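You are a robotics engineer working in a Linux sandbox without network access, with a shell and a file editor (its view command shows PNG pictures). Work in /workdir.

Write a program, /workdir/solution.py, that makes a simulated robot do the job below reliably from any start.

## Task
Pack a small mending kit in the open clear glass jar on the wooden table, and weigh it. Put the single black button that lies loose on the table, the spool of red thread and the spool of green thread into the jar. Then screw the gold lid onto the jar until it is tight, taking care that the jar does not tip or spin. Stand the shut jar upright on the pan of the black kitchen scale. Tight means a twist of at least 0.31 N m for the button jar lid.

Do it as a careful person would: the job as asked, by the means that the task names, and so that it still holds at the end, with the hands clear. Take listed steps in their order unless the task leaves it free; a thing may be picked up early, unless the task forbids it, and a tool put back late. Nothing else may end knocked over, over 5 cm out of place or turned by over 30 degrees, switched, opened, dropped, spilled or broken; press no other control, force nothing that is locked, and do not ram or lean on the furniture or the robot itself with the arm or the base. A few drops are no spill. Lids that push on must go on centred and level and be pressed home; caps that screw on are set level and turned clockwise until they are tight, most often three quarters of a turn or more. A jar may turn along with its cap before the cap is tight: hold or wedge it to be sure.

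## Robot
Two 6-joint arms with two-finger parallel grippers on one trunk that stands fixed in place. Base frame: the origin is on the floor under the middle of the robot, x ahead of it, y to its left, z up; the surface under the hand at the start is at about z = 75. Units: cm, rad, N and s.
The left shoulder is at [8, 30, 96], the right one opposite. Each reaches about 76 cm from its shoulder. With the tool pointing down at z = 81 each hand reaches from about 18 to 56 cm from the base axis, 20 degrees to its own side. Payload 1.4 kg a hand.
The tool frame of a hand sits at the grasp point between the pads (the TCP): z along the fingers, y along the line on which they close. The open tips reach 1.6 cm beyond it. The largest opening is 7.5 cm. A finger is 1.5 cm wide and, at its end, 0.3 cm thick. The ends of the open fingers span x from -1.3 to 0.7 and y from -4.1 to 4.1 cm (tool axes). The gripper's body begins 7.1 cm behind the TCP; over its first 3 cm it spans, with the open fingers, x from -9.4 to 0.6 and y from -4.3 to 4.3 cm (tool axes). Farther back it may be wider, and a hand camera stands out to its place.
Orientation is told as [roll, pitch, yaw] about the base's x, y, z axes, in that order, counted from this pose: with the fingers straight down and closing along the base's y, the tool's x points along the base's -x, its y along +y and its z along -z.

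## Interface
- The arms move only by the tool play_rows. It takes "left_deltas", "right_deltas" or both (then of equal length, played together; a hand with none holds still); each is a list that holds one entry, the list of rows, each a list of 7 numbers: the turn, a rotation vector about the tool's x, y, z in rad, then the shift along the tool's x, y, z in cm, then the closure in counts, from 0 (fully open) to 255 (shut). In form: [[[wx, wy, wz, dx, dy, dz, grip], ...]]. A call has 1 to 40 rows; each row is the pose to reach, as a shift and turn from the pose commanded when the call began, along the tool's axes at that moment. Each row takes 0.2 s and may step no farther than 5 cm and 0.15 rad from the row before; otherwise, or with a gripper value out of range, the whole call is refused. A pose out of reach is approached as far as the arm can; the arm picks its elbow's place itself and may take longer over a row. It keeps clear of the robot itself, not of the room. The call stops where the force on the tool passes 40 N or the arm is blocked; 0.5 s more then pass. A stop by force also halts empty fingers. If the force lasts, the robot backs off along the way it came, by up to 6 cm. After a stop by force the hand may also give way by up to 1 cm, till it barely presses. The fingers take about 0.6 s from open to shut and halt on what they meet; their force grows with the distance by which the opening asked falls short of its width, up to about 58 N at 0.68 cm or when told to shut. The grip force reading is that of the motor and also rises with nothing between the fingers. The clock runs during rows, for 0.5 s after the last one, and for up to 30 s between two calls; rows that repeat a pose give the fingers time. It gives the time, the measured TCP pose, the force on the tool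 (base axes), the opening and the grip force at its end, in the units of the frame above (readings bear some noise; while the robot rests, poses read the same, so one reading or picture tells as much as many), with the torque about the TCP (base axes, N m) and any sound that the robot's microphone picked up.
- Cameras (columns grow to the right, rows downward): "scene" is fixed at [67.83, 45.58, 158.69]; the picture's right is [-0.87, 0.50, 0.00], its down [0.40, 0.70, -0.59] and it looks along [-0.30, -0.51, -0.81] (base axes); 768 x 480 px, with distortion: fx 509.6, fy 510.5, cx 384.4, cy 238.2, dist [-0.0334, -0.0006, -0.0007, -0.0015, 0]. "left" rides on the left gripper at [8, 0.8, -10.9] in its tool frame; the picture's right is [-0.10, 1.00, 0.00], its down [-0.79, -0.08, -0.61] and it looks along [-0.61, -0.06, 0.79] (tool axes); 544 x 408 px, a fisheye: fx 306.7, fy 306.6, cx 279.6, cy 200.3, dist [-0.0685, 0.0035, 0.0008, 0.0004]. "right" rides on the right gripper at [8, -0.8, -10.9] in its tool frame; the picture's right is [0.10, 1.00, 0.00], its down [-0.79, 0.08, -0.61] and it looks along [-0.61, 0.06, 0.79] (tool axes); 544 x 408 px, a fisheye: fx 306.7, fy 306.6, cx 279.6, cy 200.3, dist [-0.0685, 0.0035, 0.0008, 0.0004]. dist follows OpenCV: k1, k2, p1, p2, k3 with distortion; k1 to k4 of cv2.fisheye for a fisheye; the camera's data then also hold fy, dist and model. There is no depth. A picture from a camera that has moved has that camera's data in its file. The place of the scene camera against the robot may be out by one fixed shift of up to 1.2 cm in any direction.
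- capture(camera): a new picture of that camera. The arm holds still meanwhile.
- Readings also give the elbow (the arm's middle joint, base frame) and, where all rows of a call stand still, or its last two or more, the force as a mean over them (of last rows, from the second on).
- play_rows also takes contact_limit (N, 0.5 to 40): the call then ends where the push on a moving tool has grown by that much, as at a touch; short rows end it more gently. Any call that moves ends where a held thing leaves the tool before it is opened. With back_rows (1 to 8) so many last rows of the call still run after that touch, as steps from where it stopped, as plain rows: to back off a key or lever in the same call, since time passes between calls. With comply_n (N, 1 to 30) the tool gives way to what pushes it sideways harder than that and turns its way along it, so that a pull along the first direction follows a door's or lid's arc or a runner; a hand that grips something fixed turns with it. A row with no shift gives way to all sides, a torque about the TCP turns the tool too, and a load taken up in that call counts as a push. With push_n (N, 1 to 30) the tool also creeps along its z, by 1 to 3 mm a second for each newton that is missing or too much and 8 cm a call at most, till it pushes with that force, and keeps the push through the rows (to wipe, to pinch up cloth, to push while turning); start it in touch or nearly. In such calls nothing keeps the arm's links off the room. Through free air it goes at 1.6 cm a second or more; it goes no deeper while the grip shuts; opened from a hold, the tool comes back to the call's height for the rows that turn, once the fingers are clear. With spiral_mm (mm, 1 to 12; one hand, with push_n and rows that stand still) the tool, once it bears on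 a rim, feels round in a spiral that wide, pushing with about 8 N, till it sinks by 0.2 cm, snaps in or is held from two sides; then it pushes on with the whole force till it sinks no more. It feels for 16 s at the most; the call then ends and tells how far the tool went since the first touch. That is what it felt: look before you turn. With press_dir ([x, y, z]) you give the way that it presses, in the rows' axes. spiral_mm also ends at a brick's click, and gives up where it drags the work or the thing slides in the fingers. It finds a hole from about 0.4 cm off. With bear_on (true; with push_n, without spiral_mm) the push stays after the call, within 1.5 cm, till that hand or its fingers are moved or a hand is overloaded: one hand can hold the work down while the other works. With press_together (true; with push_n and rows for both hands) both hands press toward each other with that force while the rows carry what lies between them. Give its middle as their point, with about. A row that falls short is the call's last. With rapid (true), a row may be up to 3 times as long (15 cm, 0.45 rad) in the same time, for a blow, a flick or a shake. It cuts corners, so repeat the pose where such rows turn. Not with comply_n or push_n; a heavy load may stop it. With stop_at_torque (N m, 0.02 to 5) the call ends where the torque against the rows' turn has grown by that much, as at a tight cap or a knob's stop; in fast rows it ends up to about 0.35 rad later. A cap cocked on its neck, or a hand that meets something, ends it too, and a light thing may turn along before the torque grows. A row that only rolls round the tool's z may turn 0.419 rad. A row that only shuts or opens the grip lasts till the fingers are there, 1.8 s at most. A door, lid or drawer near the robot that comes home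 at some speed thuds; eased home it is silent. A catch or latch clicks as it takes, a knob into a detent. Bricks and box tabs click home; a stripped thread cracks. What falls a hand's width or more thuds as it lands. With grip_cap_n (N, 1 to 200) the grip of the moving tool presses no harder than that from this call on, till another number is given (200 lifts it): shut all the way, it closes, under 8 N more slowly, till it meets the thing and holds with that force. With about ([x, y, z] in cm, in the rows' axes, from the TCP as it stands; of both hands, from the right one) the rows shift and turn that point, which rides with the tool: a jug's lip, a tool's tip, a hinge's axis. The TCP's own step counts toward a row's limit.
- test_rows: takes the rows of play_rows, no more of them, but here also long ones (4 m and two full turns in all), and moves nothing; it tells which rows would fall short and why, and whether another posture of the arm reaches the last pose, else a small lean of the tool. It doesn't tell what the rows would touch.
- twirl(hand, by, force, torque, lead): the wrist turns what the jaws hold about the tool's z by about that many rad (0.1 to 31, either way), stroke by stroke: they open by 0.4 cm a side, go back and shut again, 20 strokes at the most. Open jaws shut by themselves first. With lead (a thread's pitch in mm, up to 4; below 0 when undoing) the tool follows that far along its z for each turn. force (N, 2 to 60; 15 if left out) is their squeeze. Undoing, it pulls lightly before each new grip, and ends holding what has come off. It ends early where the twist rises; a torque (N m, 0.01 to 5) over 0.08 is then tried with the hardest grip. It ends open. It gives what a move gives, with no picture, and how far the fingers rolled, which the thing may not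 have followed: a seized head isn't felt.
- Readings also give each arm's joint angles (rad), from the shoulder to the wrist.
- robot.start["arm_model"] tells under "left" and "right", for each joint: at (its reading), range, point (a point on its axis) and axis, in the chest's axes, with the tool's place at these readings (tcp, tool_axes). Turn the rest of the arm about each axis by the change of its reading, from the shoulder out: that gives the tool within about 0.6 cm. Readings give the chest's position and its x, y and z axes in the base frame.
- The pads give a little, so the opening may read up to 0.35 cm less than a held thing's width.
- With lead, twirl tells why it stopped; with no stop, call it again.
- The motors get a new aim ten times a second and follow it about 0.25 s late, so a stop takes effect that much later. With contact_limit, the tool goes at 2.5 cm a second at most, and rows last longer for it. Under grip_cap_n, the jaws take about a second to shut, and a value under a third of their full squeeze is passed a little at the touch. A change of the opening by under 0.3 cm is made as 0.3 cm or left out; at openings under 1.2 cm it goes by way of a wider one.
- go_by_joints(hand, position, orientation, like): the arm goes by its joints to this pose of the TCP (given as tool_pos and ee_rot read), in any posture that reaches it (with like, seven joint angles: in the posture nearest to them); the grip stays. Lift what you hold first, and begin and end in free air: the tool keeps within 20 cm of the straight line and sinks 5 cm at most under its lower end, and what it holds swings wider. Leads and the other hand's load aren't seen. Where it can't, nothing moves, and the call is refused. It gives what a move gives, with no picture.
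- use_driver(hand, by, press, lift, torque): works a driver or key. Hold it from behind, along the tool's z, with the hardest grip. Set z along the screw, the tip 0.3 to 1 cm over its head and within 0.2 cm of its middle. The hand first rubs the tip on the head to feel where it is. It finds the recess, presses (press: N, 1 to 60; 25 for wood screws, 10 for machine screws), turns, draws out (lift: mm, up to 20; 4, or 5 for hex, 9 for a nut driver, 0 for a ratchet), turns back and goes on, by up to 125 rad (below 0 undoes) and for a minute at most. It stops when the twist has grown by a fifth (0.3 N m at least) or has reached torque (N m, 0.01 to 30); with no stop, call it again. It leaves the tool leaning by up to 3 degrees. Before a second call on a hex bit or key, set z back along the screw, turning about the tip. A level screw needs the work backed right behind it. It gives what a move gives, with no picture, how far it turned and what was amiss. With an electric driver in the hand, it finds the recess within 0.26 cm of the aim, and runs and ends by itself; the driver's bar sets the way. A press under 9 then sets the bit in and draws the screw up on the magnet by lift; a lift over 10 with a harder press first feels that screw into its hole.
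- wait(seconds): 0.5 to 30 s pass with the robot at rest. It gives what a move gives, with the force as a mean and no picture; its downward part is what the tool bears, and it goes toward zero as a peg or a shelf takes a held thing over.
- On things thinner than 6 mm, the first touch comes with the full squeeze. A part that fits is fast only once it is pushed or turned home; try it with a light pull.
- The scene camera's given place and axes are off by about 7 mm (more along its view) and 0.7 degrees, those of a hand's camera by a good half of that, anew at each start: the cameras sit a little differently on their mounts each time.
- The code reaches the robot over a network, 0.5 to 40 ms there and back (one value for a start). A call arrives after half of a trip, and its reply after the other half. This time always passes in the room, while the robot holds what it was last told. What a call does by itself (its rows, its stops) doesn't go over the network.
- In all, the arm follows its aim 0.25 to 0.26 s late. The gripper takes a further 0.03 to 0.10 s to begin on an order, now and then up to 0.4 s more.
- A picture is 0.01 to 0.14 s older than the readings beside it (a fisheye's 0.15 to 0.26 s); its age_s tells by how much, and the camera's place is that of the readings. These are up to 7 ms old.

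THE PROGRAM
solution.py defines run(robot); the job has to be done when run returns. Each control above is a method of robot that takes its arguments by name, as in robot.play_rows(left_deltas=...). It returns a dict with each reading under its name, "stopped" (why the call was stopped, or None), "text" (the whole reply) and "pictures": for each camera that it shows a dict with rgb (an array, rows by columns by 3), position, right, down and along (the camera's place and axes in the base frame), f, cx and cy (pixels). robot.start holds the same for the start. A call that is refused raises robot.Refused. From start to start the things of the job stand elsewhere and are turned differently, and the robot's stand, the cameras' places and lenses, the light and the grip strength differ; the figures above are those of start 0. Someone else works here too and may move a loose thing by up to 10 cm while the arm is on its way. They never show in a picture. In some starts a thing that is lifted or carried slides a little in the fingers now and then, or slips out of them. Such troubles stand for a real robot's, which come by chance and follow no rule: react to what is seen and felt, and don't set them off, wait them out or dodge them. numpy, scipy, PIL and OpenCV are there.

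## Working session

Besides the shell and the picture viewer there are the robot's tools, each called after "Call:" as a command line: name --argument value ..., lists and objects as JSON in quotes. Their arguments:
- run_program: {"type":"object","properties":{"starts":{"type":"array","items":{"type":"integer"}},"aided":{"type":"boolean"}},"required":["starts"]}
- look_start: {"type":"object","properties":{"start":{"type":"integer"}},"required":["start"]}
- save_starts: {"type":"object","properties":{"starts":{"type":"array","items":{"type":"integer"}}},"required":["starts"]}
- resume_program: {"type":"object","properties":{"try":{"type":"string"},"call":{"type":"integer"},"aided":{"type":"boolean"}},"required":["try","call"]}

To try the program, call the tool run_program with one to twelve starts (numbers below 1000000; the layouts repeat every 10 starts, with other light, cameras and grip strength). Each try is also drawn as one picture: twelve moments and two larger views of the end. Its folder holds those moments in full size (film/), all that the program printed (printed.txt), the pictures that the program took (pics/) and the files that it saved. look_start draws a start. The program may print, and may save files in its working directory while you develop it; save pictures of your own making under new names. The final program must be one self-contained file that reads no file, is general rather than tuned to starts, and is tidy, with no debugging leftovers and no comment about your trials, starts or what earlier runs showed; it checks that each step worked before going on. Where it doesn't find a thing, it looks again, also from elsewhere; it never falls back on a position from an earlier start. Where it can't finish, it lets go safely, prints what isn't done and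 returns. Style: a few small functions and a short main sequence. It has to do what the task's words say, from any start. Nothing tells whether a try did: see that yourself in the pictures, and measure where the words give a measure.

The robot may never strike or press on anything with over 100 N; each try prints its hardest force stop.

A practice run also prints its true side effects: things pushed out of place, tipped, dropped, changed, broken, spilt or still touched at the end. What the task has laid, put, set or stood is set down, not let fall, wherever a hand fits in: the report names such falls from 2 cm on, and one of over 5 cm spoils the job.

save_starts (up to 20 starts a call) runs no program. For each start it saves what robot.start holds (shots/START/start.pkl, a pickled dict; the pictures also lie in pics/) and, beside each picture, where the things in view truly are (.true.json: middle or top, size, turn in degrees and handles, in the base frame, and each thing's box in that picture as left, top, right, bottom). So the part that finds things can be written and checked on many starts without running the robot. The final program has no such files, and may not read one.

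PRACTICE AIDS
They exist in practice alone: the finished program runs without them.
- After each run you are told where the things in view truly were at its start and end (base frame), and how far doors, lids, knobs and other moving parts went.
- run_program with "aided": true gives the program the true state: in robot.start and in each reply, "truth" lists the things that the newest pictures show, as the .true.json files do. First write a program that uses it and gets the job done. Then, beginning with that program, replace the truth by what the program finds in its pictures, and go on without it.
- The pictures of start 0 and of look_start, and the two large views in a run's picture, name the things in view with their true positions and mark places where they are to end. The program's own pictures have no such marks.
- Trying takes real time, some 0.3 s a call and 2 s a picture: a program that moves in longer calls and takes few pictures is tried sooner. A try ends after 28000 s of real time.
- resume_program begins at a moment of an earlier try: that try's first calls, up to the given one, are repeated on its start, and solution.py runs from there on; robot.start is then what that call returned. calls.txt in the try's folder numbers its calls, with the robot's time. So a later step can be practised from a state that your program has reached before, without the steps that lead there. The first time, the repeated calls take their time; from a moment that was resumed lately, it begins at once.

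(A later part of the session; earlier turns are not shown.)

```bash
cd /workdir && cp -r src src_v4 2>/dev/null; ls; cat mk.sh; wc -l src/*; python3 tr.py '025*' 2>&1 | head -150
```

```text
__pycache__
caps.py
collect.py
data.py
dev.py
devhead.py
ev.py
ev2.py
ev3.py
geo.py
kin.py
lag.py
lg.py
lg2.py
lying.pkl
mk.sh
mont.py
o1.txt
off.py
old
pics
reg.pkl
rp.py
runs
shots
sol_v2.py
solution.py
src
src_v1
src_v3
src_v4
start0
t12.py
t13.py
t14.py
t20.py
t21.py
t22.py
t23.py
t24.py
tr.py
v
vis.py
x0.py
x1.py
#!/bin/bash
# mk.sh [dev script]: builds solution.py
if [ -n "$1" ]; then cat src/*.py devhead.py $1 > solution.py; else cat src/*.py | grep -v '# dev$' > solution.py; fi
python3 -m py_compile solution.py && wc -l solution.py
   69 src/a_head.py
  109 src/b_view.py
  172 src/c_find.py
   30 src/d_shape.py
  206 src/e_hand.py
   95 src/f_desk.py
  383 src/g_job.py
 1064 total
== 025_start20  lid 2.8 2.1 0.1 0.0 -0.1 -0.1 -0.2 -0.2 twist 272 -0.01 0.57 -0.55
   #50 thud | #238 find scale 0.72 [67.93 5.47 76.80] -6.11 12 | #246 find scale 0.62 [68.07 5.56 76.80] -6.11 12 | #259 find scale 0.62 [68.24 5.24 76.80] -5.56 12
== 025_start21  lid 2.9 2.0 0.0 -0.1 -0.1 -0.2 -0.3 -0.4 twist 272 0.00 0.56 -0.48
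   #54 thud | #233 find scale 0.69 [67.36 14.31 76.80] -6.67 12 | #242 find scale 0.51 [67.84 13.87 76.80] -2.78 12 | #255 find scale 0.61 [67.49 14.40 76.80] -8.33 12
== 025_start22  lid 2.1 2.2 0.0 -0.1 -0.1 -0.2 -0.2 -0.3 twist 272 0.01 0.50 -0.52
   #75 thud | #257 find scale 0.71 [64.20 5.87 76.80] -6.11 12 | #266 find scale 0.61 [64.16 5.69 76.80] -8.33 12 | #282 find scale 0.59 [64.33 5.69 76.80] -5.56 12
== 025_start23  lid 2.4 2.1 0.2 0.1 0.0 -0.1 -0.1 -0.2 twist 272 0.01 0.53 -0.52
   #53 thud | #90 unregistered right 0 | #95 unregistered right 0 | #231 find scale 0.72 [62.38 15.20 76.80] -6.67 12 | #239 find scale 0.64 [62.33 15.11 76.80] -5.56 12 | #247 ! r as arm can: row 1 (row 1: arm can't take that pose from this posture; short by 0. | #253 find scale 0.62 [62.42 15.20 76.80] -6.11 12
== 025_start24  lid 2.5 1.9 1.0 2.8 2.1 -0.1 -0.1 -0.2 -0.2 -0.3 -0.4 twist 272 0.01 0.63 -0.51
   #51 thud | #160 FAILED lid does not go onto neck | #250 find scale 0.72 [68.87 9.33 76.80] -5.00 12 | #259 find scale 0.63 [68.87 9.33 76.80] -4.44 12 | #273 find scale 0.63 [68.91 9.24 76.80] -4.44 12
== 025_start25 I can't see the button, neither in the jar nor beside it. lid 3.4 2.2 -0.1 -0.2 -0.2 -0.2 -0.3 -0.4 twist 272 -0.03 0.49 -0.55
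   #47 find jar 0.49 [34.37 -9.23 83.20] None 2.50 | #50 mouth 0.87 [-0.41 -0.55 0.82] | #57 find jar 0.48 [34.33 -9.25 83.20] None 2.50 | #57 inside button 0 | #78 find button 0.27 [70.39 -20.18 75.20] None 42 | #95 find jar 0.42 [34.27 -9.36 83.20] None 2.50 | #99 mouth 0.70 [-0.35 -0.41 0.77] | #106 find jar 0.47 [34.44 -9.17 83.20] None 2.50 | #123 find jar 0.39 [34.19 -9.38 83.20] None 2.50 | #126 mouth 0.64 [-0.24 -0.38 0.80] | #185 sight 0.74 [-0.48 -1.09 0.43] | #185 fix left [-0.48 -1.09 0.43] 0.73 | #258 find scale 0.74 [72.51 5.20 76.80] -5.00 12 | #267 find scale 0.65 [72.64 5.29 76.80] -4.44 12
== 025_start26  lid 2.6 2.2 -0.2 -0.2 -0.3 -0.4 -0.5 -0.5 twist 268 -0.01 0.57 -0.52
   #51 thud | #232 find scale 0.54 [67.22 13.73 76.80] 173.33 12 | #240 find scale 0.42 [68.11 13.47 76.80] 171.67 12 | #254 find scale 0.45 [67.13 13.82 76.80] 173.33 12
== 025_start27  lid 3.4 2.0 0.1 0.1 0.0 -0.1 -0.1 -0.2 twist 264 -0.04 0.53 -0.42
   #38 shut right 0.00 1.00 | #40 FAILED fingers missed button | #46 find button 0.00 [35.25 -9.48 75.20] None 2.50 | #46 find button 0.14 [24.21 -15.22 75.20] None 12 | #67 find button 0.83 [28.22 -17.35 75.20] None 42 | #67 FAILED button keeps moving | #95 thud | #159 find jar 0.48 [36.14 -2.88 83.20] None 2.50 | #208 sight 0.74 [-0.89 -0.39 0.32] | #282 find scale 0.77 [71.67 5.64 76.80] -6.11 12 | #290 find scale 0.67 [71.84 5.64 76.80] -7.22 12 | #298 touch left 0.67 6 [-5.70 1.60 1.60] | #305 find scale 0.68 [71.89 5.64 76.80] -7.78 12
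== 025_start28  lid 2.9 2.3 0.2 0.1 0.1 -0.0 -0.1 -0.1 twist 268 0.01 0.62 -0.55
   #55 thud | #252 find scale 0.70 [62.42 16.13 76.80] -6.11 12 | #260 find scale 0.54 [62.42 16.00 76.80] -5.56 12 | #272 find scale 0.69 [62.42 16.09 76.80] -6.67 12
== 025_start29  lid 2.4 2.2 0.1 0.1 -0.0 -0.1 -0.1 -0.2 twist 268 -0.04 0.51 -0.50
   #50 thud | #245 find scale 0.63 [66.42 8.62 76.80] -6.11 12 | #254 find scale 0.43 [66.78 8.76 76.80] -5.56 12 | #266 find scale 0.57 [66.47 8.49 76.80] -5.56 12
```

```bash
cd /workdir && cat src/a_head.py src/b_view.py src/c_find.py
```

```text
"""Packs the button and the two spools into the jar, screws the lid on and stands the jar on the scale.

The arms' readings are off by centimetres and degrees, so every picture from a hand is matched to
the grain of the table as the scene camera sees it. That tells where the hand truly is, and things
are then found in the pictures by their known shapes. Lengths are in cm and angles in degrees.
"""
from contextlib import suppress
from functools import partial

import cv2
import numpy as np
from scipy.optimize import minimize
from scipy.spatial.transform import Rotation

TABLE = 75.0
UP = np.array([0.0, 0.0, 1.0])
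RING_RADIUS, RING_HEIGHT = 2.845, 8.2  # the gold collar under the jar's neck
JAR_RADIUS, JAR_HEIGHT = 3.6, 9.8
LID_RADIUS, LID_HEIGHT = 3.05, 1.5
SEATED_HEIGHT, SHUT_HEIGHT = 10.45, 10.15  # of the lid's top: at the start of the thread, and tight
SPOOL_RADIUS, SPOOL_HEIGHT = 1.4, 4.3
SCALE_HEIGHT, PAN_OFFSET = 1.8, 1.8  # the pan's middle lies that far beyond the scale's
TRUNK_FRONT, TRUNK_TOP = 16.3, 85.0
TRAVEL_HEIGHT = 16.0  # over the table; a held thing then clears the jar
TRIES = 10
TIGHT = 0.5  # N m; 0.31 is asked for, and the readings may be off by 0.1


class Failed(Exception):
    """A step went wrong. Every step can be begun again from where it broke off."""


def expect(condition, complaint):
    if not condition:
        raise Failed(complaint)


def flat(heading):
    """The level unit vector, or vectors, of a heading."""
    angle = np.radians(heading)
    return np.stack([np.cos(angle), np.sin(angle), 0 * angle], -1)


def circle(count):
    return flat(np.arange(count) * 360 / count)


def unit(vectors):
    return vectors / np.linalg.norm(vectors, axis=-1, keepdims=True)


def turn(vector):
    return Rotation.from_rotvec(vector).as_matrix()


def grid(centre, reach, step):
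    """Points on a level square about the centre."""
    ticks = np.arange(-reach, reach + 1e-6, step)
    return centre + np.stack(np.meshgrid(ticks, ticks, [0.0], indexing="ij"), -1)[:, :, 0]


def blur(image, sigma):
    return cv2.GaussianBlur(image, (0, 0), sigma)


def ramp(value, zero, one):
    return np.clip((value - zero) / (one - zero), 0, 1)


# ---------------------------------------------------------------- pictures

class View:
    """A picture and its camera. Colours are brightness, warmth and greenness, counted from the wood's."""

    def __init__(self, picture, position=None, axes=None):
        self.picture = picture
        self.position = np.array(picture["position"], float) if position is None else position
        self.axes = camera_axes(picture) if axes is None else axes
        red, green, blue = blur(np.log(picture["rgb"].astype(np.float32) + 4), 0.6).transpose(2, 0, 1)
        self.image = np.dstack([(red + green + blue) / 3, red - blue, green - (red + blue) / 2])
        table = self.colours(grid(np.array([40.0, 0.0, TABLE]), 24, 0.5)).reshape(-1, 3)
        table = table[(table[:, 0] > 3.4) & (table[:, 1] > 0.25)]
        self.image -= np.median(table, 0) if len(table) > 50 else np.array([4.9, 0.65, 0.07], np.float32)
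        wood = (abs(blur(self.image, 0.8)) < [0.6, 0.22, 0.07]).all(-1).astype(np.float32)
        self.wood = np.dstack([self.image[..., 0], cv2.erode(wood, np.ones((5, 5)), borderValue=0)])

    def hide(self, parts):
        """Blanks what lies behind these convex parts, each given by points on it."""
        hidden = np.zeros(self.image.shape[:2], np.uint8)
        for points in parts:
            pixels = project(self.picture, (points - self.position) @ self.axes)
            cv2.fillConvexPoly(hidden, cv2.convexHull(pixels.astype(np.int32)), 1)
        self.image[cv2.dilate(hidden, np.ones((5, 5))) > 0] = np.nan

    def colours(self, points, image=None):
        """What the picture shows at these points; NaN outside it."""
        pixels = project(self.picture, (points - self.position) @ self.axes).astype(np.float32)
        pixels = pixels.reshape(len(points), -1, 2)
        found = cv2.remap(self.image if image is None else image, pixels, None, cv2.INTER_LINEAR,
                          borderValue=(np.nan,) * 3)
        return found.reshape(points.shape[:-1] + (-1,))

    def grain(self, points):
        """The wood's fine pattern on a grid of table points, and where bare wood is seen."""
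        seen = np.nan_to_num(self.colours(points, self.wood))
        bare = (seen[..., 1] > 0.99).astype(np.float32)

        def smooth(values, sigma):
            return blur(values * bare, sigma) / (blur(bare, sigma) + 1e-6)

        band = smooth(seen[..., 0], 1) - smooth(seen[..., 0], 4)
        return bare * band / np.sqrt(smooth(band ** 2, 8) + 0.005 ** 2), bare

    def register(self, scene):
        """Moves this camera till its grain lies on the scene camera's; tells whether that worked."""
        middle = self.position + self.axes[:, 2] * 20 * np.sqrt(1 + self.axes[2, 2])
        middle[2] = TABLE
        points = grid(middle, 24, 0.3)
        fit = cv2.matchTemplate(np.pad(scene.grain(points)[0], 17), self.grain(points)[0], cv2.TM_CCORR)
        self.position = self.position + 0.3 * np.append(np.array(np.unravel_index(fit.argmax(), fit.shape)) - 17, 0)
        for step in (0.5, 0.28, 0.16):
            points = grid(middle, 24, step)
            wanted, known = scene.grain(points)
            for _ in range(10):
                seen, bare = self.grain(points)
                both = cv2.erode(bare * known, np.ones((3, 3)))
                use = both > 0
                if use.sum() * step ** 2 < 100:
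                    return False
                weight = 1 / (0.15 + blur((seen - wanted) ** 2 * both, 3) / (blur(both, 3) + 1e-6))[use] ** 2
                rays = points[use] - self.position
                slope = np.stack(np.gradient((seen + wanted) / 2, step), -1)[use]
                slope = np.column_stack([slope, -(slope * rays[:, :2]).sum(1) / rays[:, 2]])
                jacobian = np.hstack([slope, np.cross(rays, slope)])
                normal = (jacobian.T * weight) @ jacobian + np.diag([10] * 3 + [4000] * 3)
                change = 1.5 * np.linalg.solve(normal, jacobian.T @ (weight * (seen - wanted)[use]))
                self.position, self.axes = self.position + change[:3], turn(change[3:]) @ self.axes
        self.match = np.corrcoef(seen[use], wanted[use])[0, 1]
        return self.match > 0.55


def camera_axes(picture):
    return Rotation.from_matrix(np.column_stack([picture[key] for key in ("right", "down", "along")])).as_matrix()


def project(picture, points):
    """The pixels of points that are given in the camera's own axes."""
    k, across = picture["dist"], points[..., :2]
    if picture["model"] == "fisheye":
        radius = np.linalg.norm(across, axis=-1, keepdims=True) + 1e-9
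        angle = np.arctan2(radius, points[..., 2:])
        across = across / radius * angle * np.polyval([k[3], k[2], k[1], k[0], 1], angle ** 2)
    else:
        across = across / np.maximum(points[..., 2:], 1e-3)
        square = np.minimum((across ** 2).sum(-1, keepdims=True), 2)
        skew = np.array([k[3], k[2]])
        across = across * (np.polyval([k[4], k[1], k[0], 1], square) + 2 * (across @ skew)[..., None]) + square * skew
    return across * [picture["f"], picture["fy"]] + [picture["cx"], picture["cy"]]


def camera_mount(pictures, mount, axes):
    """Where a hand's camera truly sits in the tool frame, from the open fingertips in its pictures."""
    tips = np.array([[0.58, -3.88, 1.1], [0.58, 3.88, 1.1]])
    light = np.max([picture["rgb"].mean(-1) for picture in pictures], 0)
    seen = []
    for column, row in np.round(project(pictures[0], (tips - mount) @ axes)).astype(int):
        patch = cv2.resize(light[row - 25:row + 45, column - 30:column + 30], None, fx=5, fy=5,
                           interpolation=cv2.INTER_CUBIC)
        dark = (patch < np.percentile(patch, [5, 60]).mean()).astype(np.uint8)
        _, labels, stats, _ = cv2.connectedComponentsWithStats(dark)
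        rows, columns = np.nonzero(labels == 1 + stats[1:, cv2.CC_STAT_AREA].argmax())
        end = rows < rows.min() + 25
        seen.append([column - 30.4 + columns[end].mean() / 5, row - 25.4 + rows[end].mean() / 5])
    fit = minimize(lambda place: ((project(pictures[0], (tips - place) @ axes) - seen) ** 2).sum(), mount)
    trace("mount", fit.x - mount, fit.fun)  # dev
    return fit.x if fit.fun < 16 and np.linalg.norm(fit.x - mount) < 2.2 else mount


# ---------------------------------------------------------------- finding things
# A score tells for each of many places, from 0 to 1, how much the thing seems to be there.

def contrast(colours):
    return np.linalg.norm(colours * [1, 1, 4], axis=-1)


def mean(values):
    """The mean over a thing's sample points; those outside the picture count as nothing."""
    return np.nan_to_num(values).reshape(len(values), -1).mean(1)


def around(view, places, radius, count=24):
    return view.colours(places[:, None] + radius * circle(count))


def closed(values):
    """The mean over the weaker half of an outline, so that an open one counts little."""
    return np.sort(np.nan_to_num(values), axis=1)[:, :values.shape[1] // 2].mean(1)


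def neutral(colours):
    """How surely a colour is white, grey or black."""
    return ramp(abs(colours[..., 1] + 0.3), 0.38, 0.22) * ramp(abs(colours[..., 2] + 0.05), 0.16, 0.08)


def gold(colours):
    """How surely a colour is gold, or its glare."""
    return np.maximum(ramp(colours[..., 2], 0.0, 0.05) * ramp(colours[..., 1], -0.3, -0.1), ramp(colours[..., 0], 0.15, 0.3))


def button_score(view, places, _heading):
    core, inside, outside = (around(view, places, radius, 16) for radius in (0.4, 0.8, 1.4))
    step = outside - inside
    edge = np.tanh(step[..., 0] + step[..., 1]).clip(0) * ramp(outside[..., 0], -1.0, -0.6)
    return closed(edge) * mean(neutral(core) * ramp(core[..., 0], 0.1, -0.2))


def ring_score(view, places, _heading):
    width = max(0.3, np.linalg.norm(view.position - places.mean(0)) * 2.5 / view.picture["f"])
    inner, ring, outer = (around(view, places, RING_RADIUS + shift, 48) for shift in (-width, 0, width))
    ridge = contrast(ring - (inner + outer) / 2) - contrast(inner - outer) / 2
    return mean(np.tanh(ridge / 0.35).clip(-0.2) * ramp(np.maximum(inner, outer)[..., 0], -1.1, -0.7))


def lid_score(view, places, _heading):
    core, inside, outside = (around(view, places, radius, 48) for radius in (2.1, LID_RADIUS - 0.35, LID_RADIUS + 0.25))
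    edge = np.tanh((contrast(inside - outside) - contrast(inside - core)) / 0.4).clip(0)
    return mean(gold(core)) * (closed(edge) + mean(edge)) / 2


def rim_score(view, places, axis):
    """Sharper than lid_score, for a lid seen from near by: the edges of its top and of its side."""
    sight = places.mean(0) - view.position
    level = sight - (sight @ axis) * axis
    ways = unit(np.cross(axis, circle(64)))
    away = ways @ unit(level) + LID_RADIUS / np.linalg.norm(level)
    arcs = np.vstack([ways[(away < 0) | (sight @ axis < -2)] * (LID_RADIUS - 0.03),
                      ways[away < 0] * LID_RADIUS - LID_HEIGHT * axis])
    ends = ways[(away < 0) != np.roll(away < 0, 1)] * LID_RADIUS
    sides = np.vstack([ends - depth * axis for depth in np.linspace(0.2, LID_HEIGHT - 0.2, 7)])
    along = np.vstack([np.cross(axis, arcs), np.broadcast_to(axis, sides.shape)])
    pixel = unit(np.cross(along, sight)) * np.linalg.norm(sight) / view.picture["f"]
    one, other = (view.colours(places[:, None] + np.vstack([arcs, sides]) + side * pixel) for side in (-1, 1))
    return mean(np.tanh(contrast(one - other) / 0.5))


def spool_score(thread, view, places, heading):
    """The spool is upright if the heading is None, and else lies along it."""
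    axis, sight = UP if heading is None else flat(heading), unit(view.position - places)
    side = unit(np.cross(axis, sight))
    frame = np.stack([np.sign(sight @ axis + 1e-9)[:, None] * axis, side, np.cross(side, axis)], 1)

    def at(lengths, radius, angles):
        points = [(length, radius * np.sin(angle), radius * np.cos(angle)) for length in lengths for angle in np.radians(angles)]
        return view.colours(places[:, None] + np.array(points) @ frame)

    def white(colours):
        return neutral(colours) * ramp(colours[..., 0], -0.7, -0.3)

    alone = 1 - mean(thread(np.hstack([at((-1.2, 0, 1.2), 1.65, (-90, 90)), at([-2.5], 1.4, [0])])))
    if heading is None:
        face, past = (at([2.13], radius, np.arange(0, 360, 22.5)) for radius in (1.05, 1.65))
        edge = mean(np.tanh(contrast(face - past) / 0.5) * white(face))
        return alone * np.sqrt(mean(thread(at((-1.5, -0.7, 0.1), 1.2, (-40, 0, 40))))) * (0.15 + 0.85 * edge)
    band = mean(thread(at(np.linspace(-1.4, 1.2, 5), 1.2, (-50, 0, 50))))
    rims, beyond = at((-2.0, 2.0), 1.4, (-45, 0, 45)), at([-2.9], 1.4, (-30, 0, 30))
    return alone * band ** 3 * mean(1 - thread(rims)) * (0.6 + 0.4 * mean(white(rims))) * (1 - 0.6 * mean(white(beyond)))


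def red_thread(colours):
    return ramp(colours[..., 2], -0.15, -0.3) * ramp(colours[..., 1], 0.3, 0.6)


def green_thread(colours):
    return ramp(colours[..., 2], 0.18, 0.32) * ramp(colours[..., 1], -0.7, -0.5)


def scale_score(view, places, heading):
    """The place is the middle of the scale's top; the heading leads from its display to its pan."""
    def at(points):
        return view.colours(places[:, None] + np.array(points) @ flat(np.array([heading, heading + 90])))

    def outline(length, width):
        return at([(a * length, b) for a in (-1, 1) for b in (-6, -4, 4, 6)]
                  + [(a, b * width) for a in (-8, -4, 0, 4, 8) for b in (-1, 1)])

    inside, outside = outline(10.4, 7.9), outline(11.8, 9.3)
    display = at([(-8.6, b) for b in (-2.4, -1.8, 1.8, 2.4)]) - at([(-6.2, b) for b in (-2.4, -1.8, 1.8, 2.4)])
    edge = mean(neutral(inside) * np.tanh((outside - inside)[..., 1] / 0.4).clip(0))
    return edge * (0.6 + 0.4 * mean(ramp(display[..., 0], 0.05, 0.25)))


def rate(score, view, places, pose):
    return np.concatenate([score(view, part, pose) for part in np.array_split(places, 1 + len(places) // 4000)])


def pinpoint(score, view, place, reach=0.5, axis=UP):
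    """The best score near a place at any height, and where it is: a round thing's size tells its distance."""
    sight = unit(place - view.position)
    side = unit(np.cross(sight, view.axes[:, 1]))
    for step, count in ((0.08, int(reach / 0.08)), (0.03, 3), (0.01, 3)):
        ticks = np.arange(-count, count + 1) * step
        shifts = np.stack(np.meshgrid(ticks, ticks, 3 * ticks[abs(ticks) < 0.2 + reach / 3]), -1).reshape(-1, 3)
        places = place + shifts @ [side, np.cross(sight, side), sight]
        scores = rate(score, view, places, axis)
        place = places[scores.argmax()]
    return scores.max(), place


class Thing:
    """Something to look for. Its poses are pairs of a heading and the height of its place over the table."""

    def __init__(self, name, score, least, step, poses, width, height):
        self.name, self.score, self.least, self.step, self.poses = name, score, least, step, poses
        self.width, self.height, self.place, self.heading = width, height, None, None
        self.taken, self.missed = False, []  # whether it has been gripped since it was found; the axes of failed grasps

    def best(self, view, centre, reach):
        """The best score near the centre, with its place and heading."""
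        found = []
        for heading, height in self.poses:
            places = grid(np.append(centre[:2], TABLE + height), reach, self.step).reshape(-1, 3)
            scores = rate(self.score, view, places, heading)
            found += [(scores[index], places[index], heading) for index in scores.argsort()[-4:]]
        found = sorted(found, key=lambda entry: -entry[0])[:6]
        return max((self.refine(view, place, heading) for _, place, heading in found), key=lambda entry: entry[0])

    def refine(self, view, place, heading):
        for step in self.step * np.array([1 / 3, 1 / 9, 1 / 27]):
            places = grid(place, 3 * step, step).reshape(-1, 3)
            headings = [None] if heading is None else heading + np.array([0, -1, 1]) * 15 * step / self.step
            scores = np.array([self.score(view, places, other) for other in headings])
            row, column = np.unravel_index(scores.argmax(), scores.shape)
            place, heading = places[column], headings[row]
        return scores.max(), place, heading

    def find(self, views, reach, centre=None):
        """Looks for the thing where it last was, or about the centre; notes its place and tells whether it was seen."""
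        centre = self.place if centre is None else centre
        score, place, heading = max((self.best(view, centre, reach) for view in views), key=lambda entry: entry[0])
        trace("find", self.name, score, place, heading, reach)  # dev
        if score >= self.least:
            self.place, self.heading = place, heading
        return score >= self.least


def spool(colour, thread):
    poses = [(None, SPOOL_HEIGHT / 2)] + [(heading, SPOOL_RADIUS) for heading in np.arange(0.0, 180, 30)]
    return Thing(f"the spool of {colour} thread", partial(spool_score, thread), 0.45, 0.5, poses, 2 * SPOOL_RADIUS, SPOOL_HEIGHT)
```

```bash
cd /workdir && cat src/d_shape.py src/e_hand.py src/f_desk.py
```

```text
# ---------------------------------------------------------------- the hands

def block(xs, ys, zs):
    return np.stack(np.meshgrid(*(np.linspace(low, high, 2 + int(high - low)) for low, high in (xs, ys, zs))), -1).reshape(-1, 3)


def gripper_parts(width):
    """Points on the two fingers, on their rail and on the camera, in the tool frame."""
    finger = []
    for z in np.linspace(1.6, -6, 12):
        back = np.interp(z, [-5.1, -4.3, -2.9, -0.8, 1.6], [-9.4, -7, -5, -3, -0.8])
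        finger.append(block((back, 0.7), (width / 2, width / 2 + min(2.4, 0.8 - 0.32 * z)), (z, z)))
    finger = np.vstack(finger)
    return finger, finger * [1, -1, 1], block((-9.4, 0.3), (-4.6, 4.6), (-10, -6)), block((7, 9.8), (-2, 2), (-12.8, -10))


def aim(heading, tilt):
    """Tool axes that close level and lean the fingers from straight down toward the heading.

    The camera is then under the hand; with the heading turned round and a tilt below 0 it is on top.
    """
    return Rotation.from_euler("ZY", [heading, 180 - tilt], degrees=True).as_matrix()



def lean(axes):
    """The heading and the tilt of tool axes that close level."""
    heading = np.arctan2(-axes[0, 1], axes[1, 1])
    return np.degrees([heading, np.arctan2(axes[:2, 2] @ [np.cos(heading), np.sin(heading)], -axes[2, 2])])

def gap(pose, goal):
    """The shift and the turn (rad) that lead from one pose, a place and its axes, to another."""
    return np.append(goal[0] - pose[0], Rotation.from_matrix(goal[1] @ pose[1].T).as_rotvec())


def shifted(pose, change):
    return pose[0] + change[:3], turn(change[3:]) @ pose[1]


def raised(pose, rise):
    return pose[0] + rise * UP, pose[1]


def backed(pose, distance):
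    return pose[0] - distance * pose[1][:, 2], pose[1]


def overhead(pose, height=TRAVEL_HEIGHT):
    """The pose, raised to that height over the table if it is lower."""
    return raised(pose, max(0, TABLE + height - pose[0][2]))


class Hand:
    """An arm that learns from its pictures how far its readings are off."""

    def __init__(self, robot, side, reading):
        self.robot, self.side, self.reading = robot, side, reading
        self.model = {key: np.array(value) for key, value in robot.start["arm_model"][side].items()}
        self.chest = np.array(robot.start["chest position"])
        self.shoulder = self.chest + self.model["point"][0]
        picture, (position, axes) = robot.start["pictures"][side], self.read()
        self.mount, self.camera = (picture["position"] - position) @ axes, axes.T @ camera_axes(picture)
        self.offsets, self.doubt = np.zeros(13), np.diag([0.05] * 7 + [1.0] * 3 + [0.015] * 3) ** 2
        self.seen_at, self.grip = self.value("joint angles"), 0
        self.load = self.held = self.taken_at = None  # a thing, its place in the tool frame, the pose of the grasp

    def value(self, name):
        return np.array(self.reading[f"{self.side}_{name}"])

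    def read(self):
        return self.value("tool_pos"), Rotation.from_euler("xyz", self.value("ee_rot")).as_matrix() @ aim(0, 0)

    def pose(self):
        return shifted(self.read(), self.chain(self.value("joint angles"))[1] @ self.offsets)

    def on_side(self, x, y, z, heading, tilt):
        """A pose that is given for the left hand, on this hand's side."""
        sign = 1 if self.side == "left" else -1
        return np.array([x, sign * y, z], float), aim(sign * heading, tilt)

    def bearing(self, place):
        """The heading from the shoulder to a place."""
        x, y, _ = place - self.shoulder
        return np.degrees(np.arctan2(y, x))

    def chain(self, angles):
        """The tool's pose at these joint angles, and how it changes with each joint and with the map."""
        rotation, origin, lines = np.eye(3), self.chest, []
        for point, axis, angle in zip(self.model["point"], self.model["axis"], angles - self.model["at"]):
            point, axis = origin + rotation @ point, rotation @ axis
            step = turn(axis * angle)
            rotation, origin = step @ rotation, point + step @ (origin - point)
            lines.append((point, axis))
        tcp, (points, axes) = origin + rotation @ self.model["tcp"], np.array(lines).transpose(1, 0, 2)
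        jacobian = np.vstack([np.hstack([np.cross(axes, tcp - points), axes]), np.eye(6)]).T
        return (tcp, rotation @ self.model["tool_axes"].T), jacobian

    def solve(self, goal):
        """What the readings will be at the goal, and by how much (rad) the joints then clear their ends."""
        angles, (low, high) = self.model["at"], self.model["range"].T
        weights = np.array([1, 1, 1, 20, 20, 20])
        for _ in range(25):
            pose, jacobian = self.chain(angles)
            error, slope = jacobian @ self.offsets, jacobian[:, :7] * weights[:, None]
            miss = gap(shifted(pose, error), goal) * weights
            if np.linalg.norm(miss) < 0.05:
                return shifted(goal, -error), np.minimum(angles - low, high - angles)[high > low].min()
            step = np.linalg.solve(slope.T @ slope + 4 * np.eye(7), slope.T @ miss)
            angles = np.clip(angles + step / max(1, 2 * abs(step).max()), low, high)
        return shifted(goal, -error), -1

    def row(self, goal, start=None):
        """The turn and the shift to the goal, in the tool's axes."""
        pose = self.read() if start is None else self.solve(start)[0]
        change = gap(pose, self.solve(goal)[0])
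        return np.append(change[3:] @ pose[1], change[:3] @ pose[1])

    def deltas(self, rows):
        return {f"{self.side}_deltas": [[[*map(float, row), self.grip] for row in rows]]}

    def reaches(self, goals):
        """Tells whether the arm can go through these poses, with some room to spare."""
        if any(self.solve(goal)[1] < 0.08 for goal in goals):
            return False
        nearer = [self.row(shifted(goal, np.array([-0.7, 0, -0.7, 0, 0, 0]))) for goal in goals]
        return "fall short" not in self.robot.test_rows(**self.deltas(nearer))["text"]

    def play(self, rows, **options):
        self.reading.update(self.robot.play_rows(**self.deltas(rows), **options))
        expect(not self.reading["stopped"], f"the {self.side} hand stopped ({self.reading['stopped']})")

    def move(self, goal, speed=20.0, start=None):
        """Goes straight to the goal, easing in and out.

        From a given start it goes by dead reckoning, so that no force builds up against what it touches.
        """
        row = self.row(goal, start)
        count = int(np.ceil(1.6 * max(np.linalg.norm(row[3:]) / (0.2 * speed), np.linalg.norm(row[:3]) / 0.145, 0.01)))
        parts = (1 - np.cos(np.linspace(0, np.pi, min(count, 39) + 1)[1:])) / 2
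        self.play(np.outer([*parts, 1], row))

    def miss(self, goal):
        return np.linalg.norm(gap(self.pose(), goal) * [1, 1, 1, 11, 11, 11])

    def settle(self, goal, within=0.25, speed=10.0):
        """Goes to the goal and makes up for the joints' lag."""
        for _ in range(5):
            if self.miss(goal) > within:
                self.move(goal, speed)
        expect(self.miss(goal) < within + 0.6, f"the {self.side} hand fell short of its goal")

    def travel(self, goal):
        """Goes up, across and down to the goal; by way of an easy pose if the straight way is out of reach."""
        if np.linalg.norm(gap(self.pose(), goal)[:2]) > 3:
            self.move(overhead(self.pose()), 15)
            self.move(overhead(goal))
            if self.miss(overhead(goal)) > 4:
                self.move(self.on_side(34, 20, 95, -15, 15))
                self.move(overhead(goal))
        self.settle(goal, 1.2, 15)

    def park(self):
        self.travel(self.on_side(24, 37, 99, 10, 15))

    def touch_down(self, height):
        """Sinks in short steps till the hand, or what it holds, rests on something; the TCP's height is then about this."""
        stalls = 0
        while stalls < (2 if self.pose()[0][2] < height + 0.5 else 6):
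            before = self.pose()
            expect(before[0][2] > height - 1.5, "there is nothing under the hand")
            self.move(raised(before, -0.3), 3)
            stalls = stalls + 1 if before[0][2] - self.pose()[0][2] < 0.1 else 0
        trace("touch", self.side, self.pose()[0][2] - height, stalls, self.value("force"))  # dev
        expect(self.pose()[0][2] < height + 1.2, "something is in the hand's way")

    def open(self, width=7.5):
        self.grip, self.load = int(np.clip(255 * (1 - width / 7.5), 0, 255)), None
        self.play(np.zeros((3, 6)))

    def let_go(self, width=7.5):
        self.open(width)
        self.move(backed(self.pose(), 6), 8)

    def shut(self, thing, force=200):
        self.grip, self.load = 255, thing
        self.play(np.zeros((6, 6)), grip_cap_n=force)
        trace("shut", self.side, self.value("gripper_width"), self.value("finger_force"))  # dev
        self.taken_at = self.pose()
        self.note(thing.place)
        if not self.holds():
            self.let_go(thing.width + 1.5)
            raise Failed(f"the fingers missed {thing.name}")
        thing.taken, thing.missed = True, []

    def holds(self):
        return self.load is not None and -0.7 < self.value("gripper_width") - self.load.width < 0.4

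    def note(self, place):
        """Notes that the thing between the fingers is at this place."""
        position, axes = self.pose()
        self.held = (place - position) @ axes

    def load_place(self):
        position, axes = self.pose()
        return position + axes @ self.held

    def bringing(self, place, axes):
        """The pose with these axes in which the held thing is at that place."""
        return place - axes @ self.held, axes

    def look(self, scene=None, picture=None):
        """Takes a picture and, if the scene camera's is given, learns from it where the hand is."""
        position, axes = self.pose()
        picture = picture or self.robot.capture(camera=self.side)["pictures"][self.side]
        view = View(picture, position + axes @ self.mount, axes @ self.camera)
        view.hide([position + part @ axes.T for part in gripper_parts(self.value("gripper_width"))[:3]])
        if scene and view.register(scene):
            axes = view.axes @ self.camera.T
            self.learn(gap(self.pose(), (view.position - axes @ self.mount, axes)))
        else:
            trace("unregistered", self.side, getattr(view, "match", 0)) if scene else 0  # dev
            view.position, view.axes = position + axes @ self.mount, axes @ self.camera
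        return view

    def learn(self, error):
        """A step of a Kalman filter for the offsets of the joints and the map, from the error of the pose or the place."""
        angles, count = self.value("joint angles"), len(error)
        jacobian, way = self.chain(angles)[1][:count], np.linalg.norm(angles - self.seen_at)
        trace("fix", self.side, error * [1, 1, 1, 57, 57, 57][:count], way)  # dev
        self.doubt += np.diag([0] * 7 + [0.2] * 3 + [0.005] * 3) ** 2 * (0.1 + way)
        noise = np.diag(([0.03] * 3 + [0.002] * 3)[:count]) ** 2
        gain = self.doubt @ jacobian.T @ np.linalg.inv(jacobian @ self.doubt @ jacobian.T + noise)
        self.offsets = self.offsets + gain @ error
        self.doubt, self.seen_at = self.doubt - gain @ jacobian @ self.doubt, angles



# ---------------------------------------------------------------- the table

class Desk:
    """The robot and the things of the job, with what is known of their places."""

    def __init__(self, robot):
        self.robot, reading = robot, dict(robot.start)
        self.left, self.right = Hand(robot, "left", reading), Hand(robot, "right", reading)
        self.button = Thing("the button", button_score, 0.38, 0.35, [(None, 0.2)], 2.2, 0.4)
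        self.red, self.green = spool("red", red_thread), spool("green", green_thread)
        self.jar = Thing("the jar", ring_score, 0.25, 0.25, [(None, RING_HEIGHT)], 2 * JAR_RADIUS, JAR_HEIGHT)
        self.lid = Thing("the lid", lid_score, 0.28, 0.35, [(None, LID_HEIGHT - 0.05)], 2 * LID_RADIUS, LID_HEIGHT)
        self.shut_jar = Thing("the shut jar", lid_score, 0.42, 0.35,
                              [(None, SHUT_HEIGHT), (None, SHUT_HEIGHT + SCALE_HEIGHT)], 2 * LID_RADIUS, SHUT_HEIGHT)
        self.scale = Thing("the scale", scale_score, 0.42, 1.2,
                           [(heading, SCALE_HEIGHT) for heading in np.arange(0.0, 360, 15)], 22.0, SCALE_HEIGHT)
        self.loose, self.scene, self.turned = [self.button, self.red, self.green, self.jar, self.lid], None, 0

    def picture(self):
        return View(self.robot.capture(camera="scene")["pictures"]["scene"])

    def tour(self, hand):
        """The hand's views from two places that overlook its side of the table."""
        views = []
        for pose in ((28, 13, 96, -10, -6), (48, 14, 95, -20, 18)):
            hand.travel(hand.on_side(*pose))
            hand.play(np.zeros((1, 6)))
            views.append(hand.look(self.scene))
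        return views

    def survey(self):
        """Maps the table, finds out how the hands' cameras sit, and looks for everything."""
        self.left.park()
        self.right.park()
        self.scene, views = self.picture(), []
        for hand in (self.left, self.right):
            self.left.park()
            views += self.tour(hand)
            pictures = [self.robot.start["pictures"][hand.side]] + [view.picture for view in views[-2:]]
            hand.mount = camera_mount(pictures, hand.mount, hand.camera)
            hand.look(self.scene, views[-1].picture)
        for thing in self.loose:
            expect(thing.find(views + [self.scene], 32, np.array([40.0, -6.0])) or self.search(thing), f"{thing.name} is not to be seen")
        expect(self.scale.find([self.scene], 32, np.array([55.0, 0.0])) or self.search(self.scale), "the scale is not to be seen")
        self.scale.poses = [(self.scale.heading + swing, SCALE_HEIGHT) for swing in range(-45, 46, 15)]  # an arm will hide its display

    def search(self, thing):
        """Looks all over the table for a thing, with the scene camera and the empty hands."""
        views = []
        if self.right.load is self.jar:
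            self.right.let_go()
        for hand, other in ((self.right, self.left), (self.left, self.right)):
            other.park()
            if hand is self.right or not hand.holds():
                views += self.tour(hand)
                hand.park()
        views.append(self.picture())
        self.track(views, thing)
        return thing.find(views, 42, np.array([50.0, -4.0]))

    def confirm(self, thing, view):
        """Makes sure that a thing is still about where it was; if not, finds it and fails."""
        before = thing.place
        expect(thing.find([view], 2.5) or thing.find([view], 12) or self.search(thing), f"{thing.name} is not to be seen")
        expect(np.linalg.norm((thing.place - before)[:2]) < 2, f"{thing.name} keeps moving")

    def track(self, views, but):
        """Follows the things that stand in the way, in case they have been moved."""
        for thing in self.loose:
            if thing.height > 2 and thing.place is not None and thing not in (but, self.right.load):
                thing.find(views, 1.5) or thing.find(views, 11)

    def clearance(self, pose, width, but):
        """How far the gripper in this pose keeps from the trunk, the other hand and the things on the table."""
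        points = pose[0] + np.vstack(gripper_parts(width)) @ pose[1].T
        posts = [(thing.place, thing.width / 2 + (0.3 if thing.heading is None else 1.2), thing.height)
                 for thing in self.loose if thing not in (but, self.right.load, self.left.load)]
        if self.right.load is self.jar:
            position, axes = self.right.pose()
            posts += [(position, 4.5, 10), (position - 10 * axes[:, 2], 5, 25), (position + axes @ self.right.mount, 2, 22)]
        gaps = [np.maximum(np.linalg.norm((points - place)[:, :2], axis=1) - radius, points[:, 2] - TABLE - height)
                for place, radius, height in posts]
        return np.min(gaps + [np.maximum(points[:, 0] - TRUNK_FRONT, points[:, 2] - TRUNK_TOP)])

    def choose(self, hand, options, width, but):
        """Of options, each a cost and the poses of a way down, the cheapest that is clear and within reach."""
        rooms = [min(self.clearance(pose, width, but) for pose in poses) for _, poses in options]
        rated = [(cost + 2 * max(0, 2 - room), poses) for (cost, poses), room in zip(options, rooms) if room > 0]
        for cost, poses in sorted(rated, key=lambda entry: entry[0]):
            if hand.reaches([overhead(poses[0]), *poses]):
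                trace("choose", cost, lean(poses[-1][1]))  # dev
                return poses
        raise Failed(f"there is no room to get at {but.name}")
```

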